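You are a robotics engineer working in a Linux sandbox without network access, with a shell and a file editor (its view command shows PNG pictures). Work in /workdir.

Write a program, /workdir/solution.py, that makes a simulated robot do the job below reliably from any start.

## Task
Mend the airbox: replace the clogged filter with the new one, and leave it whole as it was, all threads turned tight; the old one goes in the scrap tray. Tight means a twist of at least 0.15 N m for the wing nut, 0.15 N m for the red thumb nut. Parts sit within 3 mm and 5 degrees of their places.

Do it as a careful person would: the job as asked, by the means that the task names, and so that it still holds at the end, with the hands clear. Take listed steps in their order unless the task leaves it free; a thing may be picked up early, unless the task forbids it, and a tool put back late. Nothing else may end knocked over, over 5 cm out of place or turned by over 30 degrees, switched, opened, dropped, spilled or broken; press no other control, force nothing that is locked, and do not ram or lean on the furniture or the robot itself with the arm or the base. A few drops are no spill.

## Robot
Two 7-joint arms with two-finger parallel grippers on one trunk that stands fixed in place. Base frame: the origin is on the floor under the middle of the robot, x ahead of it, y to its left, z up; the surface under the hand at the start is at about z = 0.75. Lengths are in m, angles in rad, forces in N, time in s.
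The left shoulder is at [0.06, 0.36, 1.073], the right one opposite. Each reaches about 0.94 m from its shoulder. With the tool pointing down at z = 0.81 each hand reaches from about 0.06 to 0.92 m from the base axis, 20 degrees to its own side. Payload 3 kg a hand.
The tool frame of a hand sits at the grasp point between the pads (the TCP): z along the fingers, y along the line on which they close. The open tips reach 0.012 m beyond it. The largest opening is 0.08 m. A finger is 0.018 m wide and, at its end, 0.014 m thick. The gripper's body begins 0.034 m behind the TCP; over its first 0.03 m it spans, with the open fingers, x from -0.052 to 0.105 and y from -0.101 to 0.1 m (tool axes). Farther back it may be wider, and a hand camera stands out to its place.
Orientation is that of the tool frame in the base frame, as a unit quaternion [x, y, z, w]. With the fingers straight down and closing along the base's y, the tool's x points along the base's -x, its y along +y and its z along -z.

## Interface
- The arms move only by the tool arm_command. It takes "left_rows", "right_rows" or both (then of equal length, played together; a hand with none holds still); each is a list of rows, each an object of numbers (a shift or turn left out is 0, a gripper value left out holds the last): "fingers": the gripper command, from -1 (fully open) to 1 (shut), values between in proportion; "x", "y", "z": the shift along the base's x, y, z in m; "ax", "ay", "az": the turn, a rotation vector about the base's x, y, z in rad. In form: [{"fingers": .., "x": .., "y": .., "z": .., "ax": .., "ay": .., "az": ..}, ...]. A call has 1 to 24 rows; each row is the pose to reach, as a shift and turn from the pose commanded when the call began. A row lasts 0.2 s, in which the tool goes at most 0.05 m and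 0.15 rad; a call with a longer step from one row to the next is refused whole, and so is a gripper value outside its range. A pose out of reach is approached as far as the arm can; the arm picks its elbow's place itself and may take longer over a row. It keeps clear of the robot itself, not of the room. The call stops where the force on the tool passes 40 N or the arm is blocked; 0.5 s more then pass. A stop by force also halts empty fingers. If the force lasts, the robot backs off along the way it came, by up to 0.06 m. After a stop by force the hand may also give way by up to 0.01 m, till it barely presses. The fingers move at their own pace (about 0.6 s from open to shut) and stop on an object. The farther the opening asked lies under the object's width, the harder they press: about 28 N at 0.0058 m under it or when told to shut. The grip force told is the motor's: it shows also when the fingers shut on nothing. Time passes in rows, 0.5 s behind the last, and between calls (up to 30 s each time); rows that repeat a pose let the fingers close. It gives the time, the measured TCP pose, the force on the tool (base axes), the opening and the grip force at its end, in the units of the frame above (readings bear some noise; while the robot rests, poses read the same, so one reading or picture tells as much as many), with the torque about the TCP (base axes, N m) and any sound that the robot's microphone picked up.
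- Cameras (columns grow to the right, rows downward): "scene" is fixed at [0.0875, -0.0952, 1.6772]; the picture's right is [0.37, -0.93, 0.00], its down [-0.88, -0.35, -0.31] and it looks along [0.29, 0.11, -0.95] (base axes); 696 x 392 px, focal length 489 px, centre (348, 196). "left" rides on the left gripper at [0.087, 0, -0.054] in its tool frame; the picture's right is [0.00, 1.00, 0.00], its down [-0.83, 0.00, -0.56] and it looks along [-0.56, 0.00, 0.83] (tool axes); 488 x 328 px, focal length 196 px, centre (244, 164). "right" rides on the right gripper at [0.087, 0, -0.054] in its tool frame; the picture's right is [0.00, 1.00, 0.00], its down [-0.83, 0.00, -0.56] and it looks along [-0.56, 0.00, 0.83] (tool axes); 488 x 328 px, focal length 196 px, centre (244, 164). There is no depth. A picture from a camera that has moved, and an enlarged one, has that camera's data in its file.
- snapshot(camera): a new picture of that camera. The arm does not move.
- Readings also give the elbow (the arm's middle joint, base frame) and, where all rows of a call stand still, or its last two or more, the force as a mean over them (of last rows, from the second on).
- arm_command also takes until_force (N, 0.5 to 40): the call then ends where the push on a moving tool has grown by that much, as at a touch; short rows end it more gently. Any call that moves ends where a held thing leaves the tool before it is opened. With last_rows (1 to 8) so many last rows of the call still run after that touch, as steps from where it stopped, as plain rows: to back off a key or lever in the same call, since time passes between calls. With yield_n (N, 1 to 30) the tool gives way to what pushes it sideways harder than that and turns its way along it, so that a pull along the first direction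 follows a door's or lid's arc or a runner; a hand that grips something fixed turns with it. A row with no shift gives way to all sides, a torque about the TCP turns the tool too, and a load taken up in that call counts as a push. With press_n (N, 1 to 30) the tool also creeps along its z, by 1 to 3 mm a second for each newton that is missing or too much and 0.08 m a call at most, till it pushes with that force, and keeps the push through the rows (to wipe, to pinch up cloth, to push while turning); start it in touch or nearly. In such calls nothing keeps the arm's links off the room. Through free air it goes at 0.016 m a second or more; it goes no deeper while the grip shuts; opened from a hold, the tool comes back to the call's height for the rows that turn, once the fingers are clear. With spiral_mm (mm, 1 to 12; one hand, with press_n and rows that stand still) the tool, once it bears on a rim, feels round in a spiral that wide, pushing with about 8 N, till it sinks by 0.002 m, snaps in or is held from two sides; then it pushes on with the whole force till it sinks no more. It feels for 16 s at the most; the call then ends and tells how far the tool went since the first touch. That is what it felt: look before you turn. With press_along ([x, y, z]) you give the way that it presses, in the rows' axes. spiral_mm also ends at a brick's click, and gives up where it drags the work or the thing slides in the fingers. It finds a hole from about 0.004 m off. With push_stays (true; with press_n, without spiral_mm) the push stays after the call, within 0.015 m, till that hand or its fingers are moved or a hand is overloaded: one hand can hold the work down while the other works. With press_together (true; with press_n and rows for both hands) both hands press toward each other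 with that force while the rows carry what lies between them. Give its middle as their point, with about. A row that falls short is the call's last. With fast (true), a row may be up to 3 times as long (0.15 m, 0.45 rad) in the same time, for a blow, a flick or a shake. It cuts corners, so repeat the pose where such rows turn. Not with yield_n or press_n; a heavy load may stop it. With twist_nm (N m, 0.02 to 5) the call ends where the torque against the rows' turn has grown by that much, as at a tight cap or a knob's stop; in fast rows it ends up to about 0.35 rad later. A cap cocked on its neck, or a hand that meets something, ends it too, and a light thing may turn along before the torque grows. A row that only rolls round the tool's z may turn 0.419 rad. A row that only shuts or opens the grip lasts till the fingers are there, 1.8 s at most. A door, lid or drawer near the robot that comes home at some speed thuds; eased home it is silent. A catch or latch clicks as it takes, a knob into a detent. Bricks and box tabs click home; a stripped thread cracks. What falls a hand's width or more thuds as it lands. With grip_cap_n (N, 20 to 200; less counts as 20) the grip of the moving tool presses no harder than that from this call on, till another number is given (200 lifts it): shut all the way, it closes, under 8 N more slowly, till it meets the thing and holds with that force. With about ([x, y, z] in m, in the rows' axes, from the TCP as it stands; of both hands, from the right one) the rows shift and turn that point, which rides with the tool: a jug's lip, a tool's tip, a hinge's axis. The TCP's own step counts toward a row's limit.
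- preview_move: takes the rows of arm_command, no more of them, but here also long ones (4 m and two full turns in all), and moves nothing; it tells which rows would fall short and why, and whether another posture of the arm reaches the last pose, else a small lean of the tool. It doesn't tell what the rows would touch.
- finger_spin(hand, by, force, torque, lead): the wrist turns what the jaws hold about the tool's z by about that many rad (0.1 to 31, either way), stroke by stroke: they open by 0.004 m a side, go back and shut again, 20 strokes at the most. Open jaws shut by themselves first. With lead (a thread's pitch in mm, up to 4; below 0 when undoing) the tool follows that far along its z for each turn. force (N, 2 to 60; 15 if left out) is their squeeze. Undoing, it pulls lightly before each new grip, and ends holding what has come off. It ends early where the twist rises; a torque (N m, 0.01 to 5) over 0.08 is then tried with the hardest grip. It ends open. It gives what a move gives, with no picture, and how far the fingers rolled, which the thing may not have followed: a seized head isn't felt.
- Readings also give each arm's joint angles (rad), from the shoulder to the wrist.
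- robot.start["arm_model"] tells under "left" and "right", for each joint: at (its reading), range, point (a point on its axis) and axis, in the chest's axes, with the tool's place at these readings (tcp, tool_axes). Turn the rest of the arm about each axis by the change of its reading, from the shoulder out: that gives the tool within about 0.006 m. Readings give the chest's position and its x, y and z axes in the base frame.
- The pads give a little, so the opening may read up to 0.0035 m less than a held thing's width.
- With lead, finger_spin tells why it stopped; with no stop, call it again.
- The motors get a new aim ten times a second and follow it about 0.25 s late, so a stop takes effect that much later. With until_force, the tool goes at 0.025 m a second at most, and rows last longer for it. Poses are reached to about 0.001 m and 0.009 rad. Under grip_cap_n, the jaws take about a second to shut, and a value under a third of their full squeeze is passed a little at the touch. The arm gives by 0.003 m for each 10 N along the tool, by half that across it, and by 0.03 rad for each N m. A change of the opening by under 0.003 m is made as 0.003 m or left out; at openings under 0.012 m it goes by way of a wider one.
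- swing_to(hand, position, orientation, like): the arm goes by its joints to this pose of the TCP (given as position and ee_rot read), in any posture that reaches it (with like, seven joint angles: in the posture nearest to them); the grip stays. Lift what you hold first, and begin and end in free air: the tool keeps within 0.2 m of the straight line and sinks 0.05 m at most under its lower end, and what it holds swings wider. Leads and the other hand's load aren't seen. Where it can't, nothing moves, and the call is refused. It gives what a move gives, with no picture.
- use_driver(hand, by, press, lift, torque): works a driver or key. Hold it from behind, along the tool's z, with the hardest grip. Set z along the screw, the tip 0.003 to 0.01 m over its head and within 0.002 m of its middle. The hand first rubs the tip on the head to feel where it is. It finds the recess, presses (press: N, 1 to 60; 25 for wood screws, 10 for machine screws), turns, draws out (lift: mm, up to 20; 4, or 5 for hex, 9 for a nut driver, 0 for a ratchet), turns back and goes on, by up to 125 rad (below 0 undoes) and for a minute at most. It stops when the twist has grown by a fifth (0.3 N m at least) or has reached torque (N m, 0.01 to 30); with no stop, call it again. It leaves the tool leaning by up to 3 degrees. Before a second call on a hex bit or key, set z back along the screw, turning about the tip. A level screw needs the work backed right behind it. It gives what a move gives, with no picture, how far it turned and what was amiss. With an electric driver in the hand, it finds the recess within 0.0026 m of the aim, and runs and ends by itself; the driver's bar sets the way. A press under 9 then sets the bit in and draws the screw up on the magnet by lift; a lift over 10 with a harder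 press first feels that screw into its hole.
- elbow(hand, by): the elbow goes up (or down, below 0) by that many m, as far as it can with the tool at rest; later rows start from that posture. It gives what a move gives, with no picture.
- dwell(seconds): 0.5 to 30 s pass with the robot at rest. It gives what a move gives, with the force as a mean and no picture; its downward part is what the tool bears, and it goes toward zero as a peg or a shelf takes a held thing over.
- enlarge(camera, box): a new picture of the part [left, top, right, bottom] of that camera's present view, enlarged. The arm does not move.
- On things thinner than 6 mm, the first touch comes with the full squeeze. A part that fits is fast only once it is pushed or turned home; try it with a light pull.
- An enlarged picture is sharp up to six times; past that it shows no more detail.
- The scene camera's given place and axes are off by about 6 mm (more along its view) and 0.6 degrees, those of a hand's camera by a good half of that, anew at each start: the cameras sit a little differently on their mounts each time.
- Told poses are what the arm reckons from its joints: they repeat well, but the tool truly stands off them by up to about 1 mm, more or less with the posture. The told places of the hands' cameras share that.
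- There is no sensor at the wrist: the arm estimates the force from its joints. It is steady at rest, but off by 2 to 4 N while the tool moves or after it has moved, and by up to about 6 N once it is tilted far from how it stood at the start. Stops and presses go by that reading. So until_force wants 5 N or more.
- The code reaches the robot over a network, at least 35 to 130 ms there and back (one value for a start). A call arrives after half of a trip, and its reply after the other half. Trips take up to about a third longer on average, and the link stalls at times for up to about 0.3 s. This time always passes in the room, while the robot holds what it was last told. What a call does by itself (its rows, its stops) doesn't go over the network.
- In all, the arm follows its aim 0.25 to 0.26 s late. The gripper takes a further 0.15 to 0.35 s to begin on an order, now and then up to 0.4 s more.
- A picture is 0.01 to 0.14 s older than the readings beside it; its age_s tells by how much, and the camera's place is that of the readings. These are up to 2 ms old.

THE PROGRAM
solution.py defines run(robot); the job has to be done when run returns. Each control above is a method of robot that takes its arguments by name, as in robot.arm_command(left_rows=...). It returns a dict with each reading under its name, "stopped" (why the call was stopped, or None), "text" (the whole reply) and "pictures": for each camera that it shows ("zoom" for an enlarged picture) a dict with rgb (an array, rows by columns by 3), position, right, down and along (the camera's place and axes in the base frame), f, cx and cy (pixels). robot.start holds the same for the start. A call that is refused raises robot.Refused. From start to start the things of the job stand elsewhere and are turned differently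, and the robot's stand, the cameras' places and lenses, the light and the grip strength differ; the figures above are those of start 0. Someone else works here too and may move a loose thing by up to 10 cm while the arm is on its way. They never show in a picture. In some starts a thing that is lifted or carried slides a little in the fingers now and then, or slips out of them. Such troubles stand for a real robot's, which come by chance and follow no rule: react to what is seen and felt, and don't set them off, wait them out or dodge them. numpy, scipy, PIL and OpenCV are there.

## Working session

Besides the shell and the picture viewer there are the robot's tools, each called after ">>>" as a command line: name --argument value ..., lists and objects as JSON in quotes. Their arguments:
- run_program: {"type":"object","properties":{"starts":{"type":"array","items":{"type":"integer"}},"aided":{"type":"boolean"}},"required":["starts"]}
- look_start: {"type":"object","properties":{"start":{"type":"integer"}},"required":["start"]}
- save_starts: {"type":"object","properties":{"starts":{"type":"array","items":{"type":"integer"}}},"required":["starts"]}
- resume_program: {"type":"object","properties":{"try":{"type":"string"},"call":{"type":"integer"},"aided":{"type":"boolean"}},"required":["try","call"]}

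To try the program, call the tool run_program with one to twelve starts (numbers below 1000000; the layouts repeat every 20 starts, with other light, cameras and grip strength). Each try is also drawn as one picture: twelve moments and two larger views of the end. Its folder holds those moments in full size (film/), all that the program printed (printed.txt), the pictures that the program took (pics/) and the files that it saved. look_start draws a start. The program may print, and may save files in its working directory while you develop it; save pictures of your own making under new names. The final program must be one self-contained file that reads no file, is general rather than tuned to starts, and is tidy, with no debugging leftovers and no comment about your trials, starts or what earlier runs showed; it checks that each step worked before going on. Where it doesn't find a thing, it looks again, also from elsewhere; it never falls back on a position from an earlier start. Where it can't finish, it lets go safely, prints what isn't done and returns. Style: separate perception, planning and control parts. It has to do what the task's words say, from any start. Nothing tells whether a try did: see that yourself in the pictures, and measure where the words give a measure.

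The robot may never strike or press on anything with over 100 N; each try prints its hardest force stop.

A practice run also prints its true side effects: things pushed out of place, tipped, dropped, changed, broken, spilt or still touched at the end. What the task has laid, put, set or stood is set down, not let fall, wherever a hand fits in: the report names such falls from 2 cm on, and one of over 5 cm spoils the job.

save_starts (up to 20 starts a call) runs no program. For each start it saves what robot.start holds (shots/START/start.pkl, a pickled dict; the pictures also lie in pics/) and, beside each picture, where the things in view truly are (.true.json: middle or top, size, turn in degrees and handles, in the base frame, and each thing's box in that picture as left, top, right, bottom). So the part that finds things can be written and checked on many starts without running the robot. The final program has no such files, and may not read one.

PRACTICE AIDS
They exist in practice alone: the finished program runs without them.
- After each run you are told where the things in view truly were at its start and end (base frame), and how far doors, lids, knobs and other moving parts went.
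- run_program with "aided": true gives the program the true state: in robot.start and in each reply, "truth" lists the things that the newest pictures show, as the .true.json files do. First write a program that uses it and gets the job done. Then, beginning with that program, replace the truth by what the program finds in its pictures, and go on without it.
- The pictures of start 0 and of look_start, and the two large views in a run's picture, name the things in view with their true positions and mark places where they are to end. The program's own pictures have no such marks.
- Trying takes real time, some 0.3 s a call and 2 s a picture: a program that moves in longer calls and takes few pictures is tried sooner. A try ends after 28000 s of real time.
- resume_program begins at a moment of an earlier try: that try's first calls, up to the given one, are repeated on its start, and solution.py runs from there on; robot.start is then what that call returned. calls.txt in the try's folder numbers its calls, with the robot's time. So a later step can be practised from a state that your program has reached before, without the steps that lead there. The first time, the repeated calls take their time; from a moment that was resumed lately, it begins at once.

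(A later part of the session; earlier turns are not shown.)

```bash
cd /workdir && wc -l src/* && cat dev/build.sh && cat dev/spy.py
```

```text
   75 src/1_geometry.py
  212 src/2_models.py
  367 src/3_perception.py
  247 src/4_planning.py
  182 src/5_control.py
  484 src/6_job.py
 1567 total
cd /workdir; cat src/[1-9]_*.py dev/spy.py $1 > solution.py; python3 -c "import solution"


# ---- dev only ----
import pickle, traceback, time
np.set_printoptions(precision=2, suppress=True, linewidth=200)
class Spy:
    def __init__(s, robot):
        s.r = robot; s.start = robot.start; s.Refused = robot.Refused; s.n = 0; s.truth = robot.start.get('truth') or []; s.f = open('log.txt', 'w'); s.t = 0; s.T = {}
    def log(s, *a): print(*a, file=s.f, flush=True)
    def __getattr__(s, name):
        def call(**kw):
            s.n += 1
            r = getattr(s.r, name)(**kw)
            for p in (r.get('pictures') or {}).values(): p['tag'] = s.n
            if 'truth' in r and name == 'snapshot':
                s.truth = r['truth']
                for t in s.truth:
                    if 'centre' in t and any(k in t['name'] for k in ('tray', 'leaflet', 'filter housing')):
                        o = s.T.get(t['name'])
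                        if o and np.abs(np.subtract(o['centre'], t['centre'])).max() > 0.008: s.log('   MOVED', s.n, t['name'], o['centre'], o['yaw'], t['centre'], t['yaw'])
                        s.T[t['name']] = t
            if 'right_position' in r and 'left_rows' not in kw:
                s.t = r['t']; o = {k: v for k, v in kw.items() if not k.endswith('rows')}
                g = lambda k: r['right_' + k]
                s.log(f"  c{s.n} t{r['t']:.0f} n{len(kw.get('right_rows', []))} {o or ''} p{g('position')} y{Pose(R=Rotation.from_quat(g('ee_rot')).as_matrix()).yaw:.2f} F{g('contact_force')} Mz{g('moment')[2]} w{g('grip_width')} g{g('grip_force')}", short(r['stopped']), r.get('heard') or '')
            return r
        return call
def short(t):
    import re
    return 'STOP ' + re.sub(r'stopped in |\(right hand\)|the | on tool', '', t)[:60] if t else ''
SPY = None; REC = []
KEY = {'cover': 'cover', 'housing': 'filter housing', 'scrap tray': 'scrap tray'}
def truth_of(thing, near):
    key = KEY.get(thing.name, 'thumb' if 'thumb' in thing.name else thing.name)
    c = [t for t in SPY.truth if key in t['name'] and 'centre' in t]
    return min(c, key=lambda t: np.linalg.norm(np.array(t['centre'])[:2] - near[:2]), default=None)
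def note(what, *a, peek=False):
    out = []; thing = None
    for x in a:
        if isinstance(x, Thing): thing = x; out.append(x.name)
        elif isinstance(x, Pose) and thing is not None and x is a[1]:
            t = truth_of(thing, x.p); mid = x.apply((0.014 * (thing.name == 'housing'), 0, (thing.model.height if thing.name != 'housing' else .09) / 2))
            out.append(f"at{np.round(x.p, 4).tolist()} yaw{np.degrees(x.yaw):.1f}" + (f" err{(mid - t['centre']) * 1000} tyaw{t['yaw'] + 90} tilt{t['tilt']}" if t else ''))
        elif isinstance(x, Pose): out.append(f"p{x.p * 1000} r{np.degrees(turn_vector(x.R @ DOWN))}")
        elif isinstance(x, float): out.append(f"{x:.4f}")
        else: out.append(str(x))
    if peek and SPY.start.get('truth') is not None:
        SPY.snapshot(camera='right'); t = truth_of(thing, JOB.arm.pose.p); h = truth_of(JOB.world.housing, JOB.arm.pose.p)
        out.append(f"T{t and (t['centre'], t['yaw'], t['tilt'])} H{h and (h['centre'][:2], h['yaw'])}")
    SPY.log(f"{what} c{SPY.n}", *out)
_vi = View.__init__
def _view_init(self, picture, *a, **k):
    _vi(self, picture, *a, **k)
    if 'tag' in picture:
        names = {id(t.model): t.name for t in JOB.world.parts + [JOB.world.housing, JOB.world.tray, JOB.world.leaflet]}
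        pk = lambda L: [(names.get(id(m), 'fingers'), p.p, p.R) for m, p in L]
        REC.append(dict(tag=picture['tag'], err=(JOB.camera.error.p, JOB.camera.error.R), opening=JOB.arm.opening, riders=pk(self.riders), others=pk(self.blockers[len(self.riders):]), truth=SPY.truth))
View.__init__ = _view_init
_ji = Job.__init__
def _job_init(self, robot):
    global JOB
    JOB = self; _ji(self, robot)
Job.__init__ = _job_init
_run = run
def run(robot):
    global SPY
    SPY = Spy(robot); t0 = time.process_time()
    try: _run(SPY)
    except Exception:
        SPY.log(traceback.format_exc()); print(traceback.format_exc()[-300:])
    pickle.dump(REC, open('views.pkl', 'wb')); print(f'cpu {time.process_time() - t0:.0f}')
```

```bash
cd /workdir && cat src/1_geometry.py src/2_models.py
```

```text
from itertools import product

import cv2
import numpy as np
from scipy.spatial import cKDTree
from scipy.spatial.transform import Rotation

# ----------------------------------------------------------------------------
# Geometry
# ----------------------------------------------------------------------------


def turn(vector):
    """Rotation matrix of a rotation vector."""
    return cv2.Rodrigues(np.asarray(vector, float))[0]


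def turn_vector(matrix):
    return Rotation.from_matrix(matrix).as_rotvec()


def wrap(angle, period=2 * np.pi):
    return (angle + period / 2) % period - period / 2


class Pose:
    """A rigid frame: origin p, axes as the columns of R."""

    def __init__(self, p=(0, 0, 0), R=None):
        self.p = np.array(p, float)
        self.R = np.eye(3) if R is None else np.array(R, float)

    @staticmethod
    def level(x, y, z, yaw=0.0):
        return Pose((x, y, z), turn((0, 0, yaw)))

    def __mul__(self, other):
        return Pose(self.p + self.R @ other.p, self.R @ other.R)

    def inverse(self):
        return Pose(-self.R.T @ self.p, self.R.T)

    def apply(self, points):
        return np.asarray(points, float) @ self.R.T + self.p

    def local(self, points):
        return (np.asarray(points, float) - self.p) @ self.R

    def moved(self, shift=(0, 0, 0), spin=(0, 0, 0)):
        """Shifted along, and turned in place about, the outer axes."""
        return Pose(self.p + shift, turn(spin) @ self.R)

    @property
    def yaw(self):
        """Heading of the y axis, 0 along the outer y."""
        return float(np.arctan2(-self.R[0, 1], self.R[1, 1]))

    @property
    def tilt(self):
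        return float(np.arccos(np.clip(self.R[2, 2], -1, 1)))


DOWN = np.diag([-1.0, 1.0, -1.0])
UP = np.array([0.0, 0.0, 1.0])


def hand_pose(position, yaw, pitch=0.0):
    """Fingers down, rolled to the yaw and pitched about their closing line; a pitch over 0 raises the camera."""
    return Pose(position, turn((0, 0, yaw)) @ turn((0, pitch, 0)) @ DOWN)


def pitch_of(hand):
    return float(np.arctan2(hand.R[2, 0], -hand.R[2, 2]))


# ----------------------------------------------------------------------------
# Part models: solids, and the edges that they show in a picture
# ----------------------------------------------------------------------------


def ring(radius, z, centre=(0, 0), count=48):
    """Points and tangents of a level circle."""
    a = (np.arange(count) + 0.5) * 2 * np.pi / count
    points = np.c_[centre[0] + radius * np.cos(a), centre[1] + radius * np.sin(a), np.full(count, z)]
    return points, np.c_[-np.sin(a), np.cos(a), np.zeros(count)]


def line(a, b, count=10):
    a, b = np.array(a, float), np.array(b, float)
    share = (np.arange(count) + 0.5) / count
    return a + share[:, None] * (b - a), np.tile((b - a) / np.linalg.norm(b - a), (count, 1))


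def joined(edges):
    return np.vstack([e[0] for e in edges]), np.vstack([e[1] for e in edges])


def outline(half_x, half_y, corner, z, count=30):
    """Points and tangents of a level rectangle with round corners."""
    x, y = half_x - corner, half_y - corner
    edges = [line((s * half_x, -y, z), (s * half_x, y, z), count) for s in (-1, 1)]
    edges += [line((-x, s * half_y, z), (x, s * half_y, z), count) for s in (-1, 1)]
    points, tangents = ring(corner, z, count=16)
    points[:, :2] += np.sign(points[:, :2]) * (x, y)
    return joined(edges + [(points, tangents)])


def corner_distance(beyond):
    """Distance from a solid, given how far a point lies beyond each of its faces."""
    return np.linalg.norm(np.maximum(beyond, 0), axis=-1) + np.minimum(beyond.max(-1), 0)


class Cylinder:
    def __init__(self, radius, low, high, centre=(0, 0), bore=0.0, flanks=0):
        self.radius, self.low, self.high, self.bore = radius, low, high, bore
        self.centre, self.flank_count = np.array(centre, float), flanks
        self.hull = np.vstack([ring(radius, z, centre, 16)[0] for z in (low, high)])

    def contains(self, q, grow):
        r = np.hypot(q[..., 0] - self.centre[0], q[..., 1] - self.centre[1])
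        inside = (r < self.radius + grow) & (q[..., 2] > self.low - grow) & (q[..., 2] < self.high + grow)
        return inside & (r >= self.bore - grow) if self.bore else inside

    def distance(self, q):
        out = np.hypot(q[..., 0] - self.centre[0], q[..., 1] - self.centre[1]) - self.radius
        return corner_distance(np.stack([out, q[..., 2] - self.high], -1))

    def flanks(self, eye):
        """The two straight lines of the outline as seen from the eye."""
        d = eye[:2] - self.centre
        if not self.flank_count or np.hypot(*d) < 1.5 * self.radius:
            return []
        spread = np.arccos(self.radius / np.hypot(*d))
        feet = [self.centre + self.radius * np.array([np.cos(a), np.sin(a)])
                for a in np.arctan2(d[1], d[0]) + np.array([-spread, spread])]
        return [line((*f, self.low), (*f, self.high), self.flank_count) for f in feet]


class Box:
    def __init__(self, low, high):
        self.low, self.high = np.minimum(low, high), np.maximum(low, high)
        self.hull = np.array(list(product(*zip(self.low, self.high))))

    def contains(self, q, grow):
        return ((q > self.low - grow) & (q < self.high + grow)).all(-1)

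    def distance(self, q):
        return corner_distance(np.maximum(self.low - q, q - self.high))

    def flanks(self, eye):
        return []


class Model:
    """A thing in its own frame, with the origin in the middle of its underside.

    symmetry is the least turn that leaves it alike (None if it is round);
    tint names its colour, which shows at the paint points.
    """

    def __init__(self, solids, edges, symmetry=None, tint=None, paint=None):
        self.solids, self.edges = solids, joined(edges)
        self.symmetry, self.tint, self.paint = symmetry, tint, paint
        self.hull = np.vstack([solid.hull for solid in solids] or [self.edges[0]])
        self.height = self.hull[:, 2].max()
        self.radius = np.hypot(self.hull[:, 0], self.hull[:, 1]).max()

    def hides(self, pose, points, eye, grow):
        """Which of the points this thing, at that pose, hides from the eye."""
        points, eye = pose.local(points), pose.local(eye)
        way = eye - points
        length = np.linalg.norm(way, axis=1, keepdims=True)
        steps = np.r_[np.arange(0.0008, 0.02, 0.0008), np.arange(0.02, 0.2, 0.0025)]
        q = points[:, None] + (way / length)[:, None] * np.minimum(steps, length)[..., None]
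        hidden = np.zeros(len(points), bool)
        for solid in self.solids:
            hidden |= solid.contains(q, grow).any(1)
        return hidden

    def near_sight(self, pose, point, radius, eye):
        """Could this thing, at that pose, hide any of the ball round the point?"""
        way = eye - point
        share = np.clip((pose.p - point) @ way / (way @ way), 0, 1)
        return np.linalg.norm(point + share * way - pose.p) < radius + np.linalg.norm(self.hull, axis=1).max()

    def facing_edges(self, pose, eye):
        """The edge points and tangents (own frame) that the thing does not hide itself."""
        flanks = [f for solid in self.solids for f in solid.flanks(pose.local(eye))]
        points, tangents = joined([self.edges] + flanks)
        keep = ~self.hides(pose, pose.apply(points), eye, -0.0003)
        return points[keep], tangents[keep]

    def seen_edges(self, pose, view):
        """Those of the facing edges that the view shows."""
        points, tangents = self.facing_edges(pose, view.pose.p)
        keep = view.shows(pose.apply(points))
        for other, where in view.blockers:
            if other is not self and keep.any() and other.near_sight(where, pose.p, self.radius + self.height, view.pose.p):
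                keep[keep] = ~other.hides(where, pose.apply(points[keep]), view.pose.p, 0.0004)
        return points[keep], tangents[keep]


def fingers_model(opening):
    """Both fingers in the tool frame, as blocks that step outward toward the hand."""
    blocks = [(0.0, 0.015, -0.007, 0.0125), (0.003, 0.021, -0.013, -0.002),
              (0.006, 0.027, -0.022, -0.008), (0.003, 0.029, -0.045, -0.02)]
    solids = [Box((-0.0095, side * (opening / 2 + inner), back), (0.0095, side * (opening / 2 + outer), front))
              for side in (-1, 1) for inner, outer, back, front in blocks]
    return Model(solids, [ring(0.001, 0)])


BENCH = 0.75
RIM = 0.07
STUD_Y = 0.08
SIDE_STUD_TOP = 0.086
MIDDLE_STUD_TOP = 0.09


def walls(half_x, half_y, thickness, height):
    return [Box((s * half_x, -half_y + 0.01, 0), (s * (half_x - thickness), half_y - 0.01, height)) for s in (-1, 1)] + \
           [Box((-half_x + 0.01, s * half_y, 0), (half_x - 0.01, s * (half_y - thickness), height)) for s in (-1, 1)]


def cover_model():
    solids = [Box((-0.067, -0.102, 0), (0.067, 0.102, 0.004)), Cylinder(0.027, 0.004, 0.03, flanks=8),
              Cylinder(0.025, 0.004, 0.032)]
    edges = [outline(0.07, 0.1048, 0.013, 0.004), ring(0.027, 0.004), ring(0.027, 0.03), ring(0.025, 0.032)]
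    return Model(solids, edges, symmetry=np.pi)


def housing_model():
    solids, edges = walls(0.07, 0.105, 0.004, RIM), [outline(0.07, 0.105, 0.013, RIM, 16), outline(0.066, 0.101, 0.009, RIM, 16)]
    for centre in ((0, -STUD_Y), (0, STUD_Y)):
        solids += [Cylinder(0.003, 0.068, SIDE_STUD_TOP - 0.001, centre, flanks=12), Cylinder(0.0075, 0.004, 0.067, centre)]
        edges += [ring(0.002, SIDE_STUD_TOP, centre, 16), ring(0.0065, 0.068, centre, 20), ring(0.0075, 0.067, centre, 20)]
    return Model(solids, edges, symmetry=np.pi)


def stud_model():
    """The free end of a stud, with the origin on its tip."""
    return Model([Cylinder(0.003, -0.011, -0.001, flanks=14)], [ring(0.002, 0, count=24)])


def thumb_nut_model():
    solids = [Cylinder(0.012, 0.006, 0.017), Cylinder(0.011, 0.006, 0.018), Cylinder(0.008, 0, 0.006, flanks=3)]
    paint = np.vstack([ring(0.008, z, count=8)[0] for z in (0.009, 0.017)])
    return Model(solids, [ring(0.011, 0.018), ring(0.012, 0.017), ring(0.008, 0, count=32)], tint="red", paint=paint)


def wing_nut_model():
    solids = [Cylinder(0.0065, 0.0003, 0.0075, bore=0.0032, flanks=5)]
    edges = [ring(0.0065, 0.0075, count=24), ring(0.0032, 0.007, count=16), ring(0.0065, 0.0003, count=24)]
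    for side in (-1, 1):
        solids.append(Box((-0.00075, side * 0.0056, 0.0029), (0.00075, side * 0.0169, 0.016)))
        for x in (-0.00075, 0.00075):
            corners = [(x, side * y, z) for y, z in ((0.0056, 0.0029), (0.0169, 0.0029), (0.0169, 0.016), (0.0056, 0.016))]
            edges += [line(a, b, 8) for a, b in zip(corners, corners[1:] + corners[:1])]
    paint = np.array([(0, side * y, z) for side in (-1, 1) for y in (0.008, 0.014) for z in (0.006, 0.012)])
    return Model(solids, edges, symmetry=np.pi, tint="brass", paint=paint)


def plate_model():
    solids = [Cylinder(0.0402, 0, 0.0026), Cylinder(0.0131, 0.003, 0.0146, flanks=5), Cylinder(0.0126, 0.003, 0.015)]
    edges = [ring(0.0402, 0.0026, count=72), ring(0.0131, 0.0026, count=32), ring(0.0131, 0.0146, count=32),
             ring(0.0126, 0.015, count=32), ring(0.004, 0.015, count=16)]
    return Model(solids, edges)


def filter_model(tint=None):
    edges = [ring(0.0411, 0.058), ring(0.025, 0.058), ring(0.0411, 0.0545), ring(0.0411, 0)]
    return Model([Cylinder(0.0411, 0, 0.058, bore=0.025, flanks=8)], edges,
                 tint=tint, paint=ring(0.033, 0.058, count=16)[0])


def tray_model():
    paint = np.array([(x, y, 0.02) for x in np.linspace(-0.05, 0.05, 4) for y in np.linspace(-0.05, 0.05, 4)])
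    return Model(walls(0.0625, 0.0625, 0.003, 0.03), [outline(0.0625, 0.0625, 0.008, 0.03, 16)],
                 symmetry=np.pi / 2, tint="blue", paint=paint)


def leaflet_model():
    foot, top, side = np.array([-0.094, 0, 0]), np.array([0.092, 0, 0.265]), np.array([0, 0.21, 0])
    edges = [line(foot - side, foot + side, 40)]
    edges += [line(foot + s * side, (foot + top) / 2 + s * side, 20) for s in (-1, 1)]
    return Model([], edges, symmetry=2 * np.pi)
```

```bash
cd /workdir && cat src/3_perception.py
```

```text
# ----------------------------------------------------------------------------
# Perception
# ----------------------------------------------------------------------------


def ramp(values, low, high):
    return np.clip((values - low) / (high - low), 0, 1)


class View:
    """A picture with its camera, and the (model, pose) pairs that ride on the hand or stand about."""

    def __init__(self, picture, mount_error=None, riders=(), others=()):
        self.rgb = np.asarray(picture["rgb"])
        self.f, self.centre = picture["f"], np.array([picture["cx"], picture["cy"]]) - 0.5
        axes = np.array([picture["right"], picture["down"], picture["along"]], float).T
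        self.told = Pose(picture["position"], Rotation.from_matrix(axes).as_matrix())
        self.pose = self.told * (mount_error or Pose())
        self.riders, self.blockers = list(riders), [*riders, *others]
        self.size = np.array(self.rgb.shape[1::-1])
        self.tone = cv2.GaussianBlur(np.log(self.rgb.astype(np.float32) + 30), (0, 0), 0.7)
        self._maps = {}

    def project(self, points):
        q = self.pose.local(points)
        return self.centre + self.f * q[..., :2] / np.maximum(q[..., 2:], 1e-3)

    def shows(self, points, border=3):
        pixels = self.project(points)
        return ((pixels > border) & (pixels < self.size - 1 - border)).all(-1)

    def at_height(self, pixels, z):
        """Where the rays of these pixels meet the level z."""
        flat = (np.asarray(pixels, float) - self.centre) / self.f
        rays = np.concatenate([flat, np.ones_like(flat[..., :1])], -1) @ self.pose.R.T
        return self.pose.p + rays * (z - self.pose.p[2]) / np.minimum(rays[..., 2:], -1e-3)

    def scale(self, point):
        """Pixels to the metre at that point."""
        return self.f / max(self.pose.local(point)[2], 0.02)

    def normals(self, points, tangents):
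        along = self.project(points + 1e-4 * tangents) - self.project(points)
        along /= np.linalg.norm(along, axis=-1, keepdims=True) + 1e-12
        return np.stack([-along[..., 1], along[..., 0]], -1)

    def sample(self, image, points):
        """The image's values where the points show; 0 outside the picture."""
        pixels = np.rint(self.project(points)).astype(int)
        u, v = pixels[..., 0], pixels[..., 1]
        inside = (u >= 0) & (u < self.size[0]) & (v >= 0) & (v < self.size[1])
        return image[v * inside, u * inside] * inside

    def clear(self, but=None):
        """1 at the pixels that nothing on the hand covers."""
        riders = [(model, pose) for model, pose in self.riders if model is not but]
        key = ("clear", len(riders))
        if key not in self._maps:
            mask = np.ones(self.rgb.shape[:2], np.uint8)
            for model, pose in riders:
                for solid in model.solids:
                    pixels = np.clip(self.project(pose.apply(solid.hull)), -1e4, 1e4).astype(np.int32)
                    cv2.fillConvexPoly(mask, cv2.convexHull(pixels), 0)
            self._maps[key] = mask.astype(np.float32)
        return self._maps[key]

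    def tint(self, name):
        """Per pixel how much it has that colour (0 to 1)."""
        if name not in self._maps:
            r, g, b = np.log(cv2.GaussianBlur(self.rgb.astype(np.float32), (0, 0), 0.7) + 6).transpose(2, 0, 1)
            redness, yellowness = r - g, g - b
            self._maps[name] = {
                "red": ramp(redness - 0.4 * np.maximum(yellowness, 0), 0.4, 0.65),
                "yellow": ramp(yellowness - 0.5 * redness, 0.45, 0.7),
                "brass": ramp(yellowness - redness, 0.15, 0.35),
                "blue": ramp(-redness - yellowness, 0.3, 0.6),
            }[name]
        return self._maps[name]

    def edge_field(self, blur):
        """Per pixel the doubled angle of the colour gradient, as a complex number: near 1 in size on clean edges."""
        blur = round(max(blur, 0.7) * 2) / 2
        if blur not in self._maps:
            tone = cv2.GaussianBlur(self.tone, (0, 0), max(0.5, 0.4 * blur))
            gx, gy = (cv2.Scharr(tone, cv2.CV_32F, *d) / 32 for d in ((1, 0), (0, 1)))
            power = (gx * gx + gy * gy).sum(2)
            floor = 6 * np.percentile(power, 40) + 1e-6
            real, imaginary, power = (cv2.GaussianBlur(image, (0, 0), blur) for image in
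                                      ((gx * gx - gy * gy).sum(2), 2 * (gx * gy).sum(2), power))
            self._maps[blur] = ((real + 1j * imaginary) / (power + floor)).astype(np.complex64)
        return self._maps[blur]

    def agreement(self, points, tangents, blur=1.0, shifts=np.zeros((1, 3))):
        """For each shift and edge point how well the picture shows such an edge there (-1 to 1)."""
        n = self.normals(points, tangents)
        field = self.sample(self.edge_field(blur), points + shifts[:, None])
        return (field * (n[:, 0] - 1j * n[:, 1]) ** 2).real

    def nearest_edges(self, pixels, normals, reach):
        """Along each normal, the offset of the likeliest edge (pixels) and a weight for it."""
        offsets = np.arange(-np.ceil(2 * reach) - 1, np.ceil(2 * reach) + 1.1, 0.5)
        side = np.stack([normals[:, 1], -normals[:, 0]], -1)
        profile = 0
        for k in (-1.5, 0, 1.5):
            at = (pixels + k * side)[:, None] + offsets[:, None] * normals[:, None]
            at = at.astype(np.float32)
            profile = profile + cv2.remap(self.tone, at[..., 0], at[..., 1], cv2.INTER_CUBIC,
                                          borderMode=cv2.BORDER_REPLICATE) / 3
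        slope = np.linalg.norm(profile[:, 2:] - profile[:, :-2], axis=2)
        before, here, after = slope[:, :-2], slope[:, 1:-1], slope[:, 2:]
        offsets = offsets[2:-2]
        strength = here / (here + 0.06)
        merit = ((here >= before) & (here > after)) * strength * np.exp(-0.5 * (offsets / reach) ** 2)
        k, rows = merit.argmax(1), np.arange(len(pixels))
        a, b, c = before[rows, k], here[rows, k], after[rows, k]
        fine = np.clip(0.25 * (a - c) / np.minimum(a - 2 * b + c, -1e-9), -0.25, 0.25)
        return offsets[k] + fine, strength[rows, k] ** 2 * (merit[rows, k] > 0)


ALL_WAYS = np.eye(6)
ON_A_LEVEL = ALL_WAYS[[0, 1, 5]]
ON_A_LEVEL_ROUND = ALL_WAYS[[0, 1]]


def solve_edges(place, count, reaches):
    """Fit parameters so that model edges lie on picture edges.

    place(x) gives a list of (view, points, tangents); reaches are the search widths in metres.
    """
    x = np.zeros(count)
    for reach in reaches:
        targets = []
        for view, points, tangents in place(x):
            pixels, normals = view.project(points), view.normals(points, tangents)
            width = max(reach * view.scale(points.mean(0)), 1.0)
            offsets, weights = view.nearest_edges(pixels, normals, width)
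            targets.append((pixels + offsets[:, None] * normals, normals, weights, width))

        def misses(x):
            return np.concatenate([((view.project(points) - goal) * normals).sum(1) / width
                                   for (view, points, _), (goal, normals, _, width) in zip(place(x), targets)])

        weights = np.concatenate([t[2] for t in targets])
        miss = misses(x)
        slopes = np.array([(misses(x + 1e-5 * e) - miss) / 1e-5 for e in np.eye(count)]).T
        step = np.zeros(count)
        for softness in (1.0, 0.6, 0.4, 0.4):
            w = weights / (1 + ((miss + slopes @ step) / softness) ** 2) ** 2
            normal = slopes.T @ (w[:, None] * slopes)
            step = -np.linalg.solve(normal + 1e-4 * np.diag(np.diag(normal)) + 30 * np.eye(count),
                                    slopes.T @ (w * miss))
        x = x + step
    return x


def likeness(model, pose, views, shifts=np.zeros((1, 3)), slack=0.0, most=400):
    """How well the views show the model at the pose moved by each shift: about 0 by chance, 1 at best."""
    edges = paint = shown = expected = 0
    for view in views:
        points, tangents = model.seen_edges(pose, view) if len(shifts) == 1 else model.facing_edges(pose, view.pose.p)
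        every = len(points) // most + 1
        points, tangents = pose.apply(points[::every]), tangents[::every] @ pose.R.T
        mask = view.clear(model)
        clear = view.sample(mask, points + shifts[:, None]) if len(shifts) > 1 else np.ones((1, len(points)))
        marks = view.agreement(points, tangents, max(1.0, slack * view.scale(pose.p)), shifts)
        edges, shown, expected = edges + (marks * clear).sum(1), shown + clear.sum(1), expected + len(points)
        if model.tint:
            spots = pose.apply(model.paint) + shifts[:, None]
            share = view.sample(view.tint(model.tint) * mask, spots).sum(1) / (view.sample(mask, spots).sum(1) + 0.5)
            paint = paint + share * clear.sum(1)
    count = np.maximum(shown, 0.5 * expected) + 5
    return (edges + paint) / (2 * count) if model.tint else edges / count


def refine(model, pose, views, ways, reach=0.002):
    """Move the pose in the given ways (rows: shift, turn) onto the edges that the views show."""
    for reaches in (reach * np.array([1, 1, 0.6, 0.6]), np.minimum(0.6 * reach, [0.0007, 0.0005, 0.0004, 0.0003, 0.0003])):
        seen = [(view, *model.seen_edges(pose, view)) for view in views]
        seen = [s for s in seen if len(s[1]) >= 8]
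        if not seen:
            break

        def shifted(x, start=pose):
            return start.moved(*np.split(x @ ways, 2))

        def place(x):
            at = shifted(x)
            return [(view, at.apply(points), tangents @ at.R.T) for view, points, tangents in seen]

        pose = shifted(solve_edges(place, len(ways), reaches))
    return pose


def grid(span, step, first, second):
    """Shifts that fill a square in the plane of two axes."""
    ticks = np.arange(-span, span + step / 2, step)
    return (ticks[:, None, None] * np.asarray(first) + ticks[:, None] * np.asarray(second)).reshape(-1, 3)


def best_match(model, views, guesses, shifts, step, ways, keep):
    """Try every shift of every guess and refine the best few. Gives the best pose and its likeness."""
    found = []
    for pose in guesses:
        scores = likeness(model, pose, views, shifts, 0.6 * step, most=90)
        found += [(scores[k], pose.moved(shifts[k])) for k in np.argsort(-scores)[:8]]
    starts = []
    for _, pose in sorted(found, key=lambda f: -f[0]):
        if len(starts) < keep and all(np.abs(pose.apply(model.hull) - other.apply(model.hull)).max() > 2.5 * step
                                      for other in starts):
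            starts.append(pose)
    poses = [refine(model, pose, views, ways, step) for pose in starts]
    return max(((pose, float(likeness(model, pose, views)[0])) for pose in poses), key=lambda f: f[1])


def search(model, views, guess, span, swing=np.pi, step=None, keep=3):
    """Find the model on the level of the guess, within span of it and turned by swing at most."""
    distance = min(np.linalg.norm(view.pose.p - guess.p) for view in views)
    step = step or max(model.radius / 25, 2 / max(view.scale(guess.p) for view in views), span / 40)
    angles = [0.0]
    if model.symmetry:
        swing = min(swing, model.symmetry / 2)
        angles = np.linspace(-swing, swing, 2 * int(np.ceil(swing * model.radius / step / 1.5)) + 1)
    tiles = int(np.ceil(span / (0.2 * distance)))
    middles = (2 * np.arange(tiles) + 1 - tiles) * span / tiles
    guesses = [guess.moved((x, y, 0), (0, 0, angle)) for x, y, angle in product(middles, middles, angles)]
    ways = ON_A_LEVEL if model.symmetry else ON_A_LEVEL_ROUND
    return best_match(model, views, guesses, grid(span / tiles, step, (1, 0, 0), (0, 1, 0)), step, ways, keep)


def search_in_hand(model, views, tool, hold, rolls, span=0.006):
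    """Find how the model lies between the fingers, having slid or swung from the hold (its pose in the tool frame)."""
    x, y, z = tool.R.T
    still = np.zeros(3)
    ways = [np.r_[axis, still] for axis in (x, y, z)] + [np.r_[still, z]] * bool(model.symmetry)
    step = max(model.radius / 80, 0.0004, span / 20)

    def match(pitches, ways):
        guesses = [tool * Pose(R=turn((0, pitch, 0))) * hold * Pose(R=turn((0, 0, roll))) for pitch in pitches for roll in rolls]
        return best_match(model, views, guesses, grid(span, step, x, z), step, np.array(ways), 5)

    slid, swung = match([0], ways), match(np.linspace(-0.21, 0.21, 7), ways + [np.r_[still, y]])
    return swung if swung[1] > slid[1] + 0.04 else slid


def search_on_stud(model, views, seat, swing):
    """Find a nut anywhere on the length of its stud."""
    shifts = np.vstack([grid(0.003, 0.0006, (1, 0, 0), (0, 1, 0)) + (0, 0, z) for z in np.arange(-0.001, 0.009, 0.001)])
    angles = np.linspace(-swing, swing, 2 * int(swing / 0.07) + 1) if model.symmetry else [0]
    ways = ALL_WAYS[[0, 1, 2, 5] if model.symmetry else [0, 1, 2]]
    return best_match(model, views, [seat.moved(spin=(0, 0, a)) for a in angles], shifts, 0.0006, ways, 5)


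def blobs(view, tint, z, smallest, largest):
    """Places on the level z of the patches of that colour whose area (square metres) is within the bounds."""
    count, _, stats, middles = cv2.connectedComponentsWithStats((view.tint(tint) * view.clear() > 0.5).astype(np.uint8))
    places = [(view.at_height(middles[k], z), stats[k, cv2.CC_STAT_AREA]) for k in range(1, count)]
    places.sort(key=lambda p: -p[1])
    return [place for place, area in places if smallest < area / view.scale(place) ** 2 < largest]


def find_coloured(model, views, z):
    """The best match of a coloured thing that stands on the level z, anywhere in the views."""
    area = np.pi * model.radius ** 2
    places = [p for view in views for p in blobs(view, model.tint, z + 0.8 * model.height, 0.15 * area, 3 * area)[:4]]
    found = [search(model, views, Pose((*p[:2], z)), 0.6 * model.radius, keep=1) for p in places if p[0] < 0.8]
    return max(found, key=lambda f: f[1], default=(None, 0.0))


def find_closed_box(cover, views):
    """The cover on the box, by its two red nuts. Gives its pose and likeness."""
    found = []
    for view in views:
        nuts = blobs(view, "red", BENCH + RIM + 0.018, 0.0002, 0.0012)[:8]
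        for a, b in product(nuts, nuts):
            if abs(np.linalg.norm(a - b) - 2 * STUD_Y) < 0.015 and a[1] > b[1]:
                guess = Pose.level(*(a + b)[:2] / 2, BENCH + RIM, np.arctan2(b[0] - a[0], a[1] - b[1]))
                pose = refine(cover, guess, [view], ON_A_LEVEL, 0.005)
                found.append((pose, float(likeness(cover, pose, [view], slack=0.003)[0])))
    return max(found, key=lambda f: f[1], default=(None, 0.0))


def find_bench_corner(views, box, tray):
    """The bench's front left corner, from the edges where its light top ends: before the box and left of the tray.

    Gives its pose and the weaker edge's contrast.
    """
    def contrast(points, inward):
        total = 0
        for view in views:
            tone = view.tone.mean(2)
            inner, outer = points + 0.005 * inward, points - 0.005 * inward
            shown = view.sample(view.clear(), inner) * view.sample(view.clear(), outer)
            total = total + (np.clip(view.sample(tone, inner) - view.sample(tone, outer), 0, 0.3) * shown).mean(1)
        return total / 0.3 / len(views)

    found = []
    for yaw in np.arange(-0.2, 0.201, 0.02):
        frame = Pose.level(box.p[0], box.p[1], BENCH, yaw)
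        fronts = np.arange(-0.35, -0.06, 0.002)
        lefts = max(frame.local(tray.p)[1], 0.05) + np.arange(0.04, 0.35, 0.002)
        front = contrast(frame.apply([[(x, y, 0) for y in np.arange(-0.45, 0.25, 0.01)] for x in fronts]), frame.R[:, 0])
        x0 = fronts[front.argmax()]
        left = contrast(frame.apply([[(x0 + x, y, 0) for x in np.arange(0, 0.25, 0.01)] for y in lefts]), -frame.R[:, 1])
        found.append((frame * Pose((x0, lefts[left.argmax()], 0)), front.max(), left.max()))
    pose, front, left = max(found, key=lambda f: 2 * f[1] + f[2])
    return pose, float(min(front, left))


def fit_mount(views, model, pose, error):
    """Fit the hand camera's error on its mount and the model's pose together."""
    for reaches in ([0.006, 0.005, 0.004, 0.003, 0.002], [0.0015, 0.001, 0.0007], [0.0005, 0.0004, 0.0003, 0.0003]):
        for view in views:
            view.pose = view.told * error
        chosen = [view for view in views if view.scale(pose.p) * reaches[0] < 15]
        seen = [(view, *model.seen_edges(pose, view)) for view in chosen]
        seen = [s for s in seen if len(s[1]) >= 8]
        if not seen:
            break

        def changed(x, error=error, pose=pose):
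            return error.moved(x[:3], x[3:6]), pose.moved((x[6], x[7], 0), (0, 0, x[8]))

        def place(x):
            mount, at = changed(x)
            for view in views:
                view.pose = view.told * mount
            return [(view, at.apply(points), tangents @ at.R.T) for view, points, tangents in seen]

        x = solve_edges(place, 9, reaches)
        place(x)
        error, pose = changed(x)
    return error, pose


def calibrate(ahead, reverse, others, model, pose):
    """Find the hand camera's true place on its mount from views of one thing.

    The reverse views are taken half a turn of the hand from those ahead, which doubles the sideways error.
    Gives the mount's error, the thing's pose and the least likeness among the views.
    """
    error, pose = fit_mount(ahead, model, pose, Pose())
    for view in reverse:
        view.pose = view.told * error
    shift = (search(model, reverse, pose, 0.024, 0.03, 0.001)[0].p - pose.p) / 2
    views = ahead + reverse + others
    error, pose = fit_mount(views, model, pose.moved(shift), error.moved(ahead[-1].told.R.T @ shift))
    return error, pose, min(float(likeness(model, pose, [view])[0]) for view in views)


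class Camera:
    """A hand camera, with what has been learnt about its place on the mount."""

    def __init__(self, robot, name):
        self.robot, self.name, self.error = robot, name, Pose()

    def view(self, riders, others):
        return View(self.robot.snapshot(camera=self.name)["pictures"][self.name], self.error, riders, others)

    def close_up(self, view, point, radius):
        """An enlarged picture of the ball of that radius, while the hand still stands as for the view."""
        half = view.size / view.size[1] * np.clip(radius * view.scale(point), view.size[1] / 12, view.size[1] / 2)
        middle = np.clip(view.project(point) + 0.5, half, view.size - half)
        box = np.rint(np.r_[middle - half, middle + half]).astype(int).tolist()
        picture = self.robot.enlarge(camera=self.name, box=box)["pictures"]["zoom"]
        return View(picture, self.error, view.riders, view.blockers[len(view.riders):])
```

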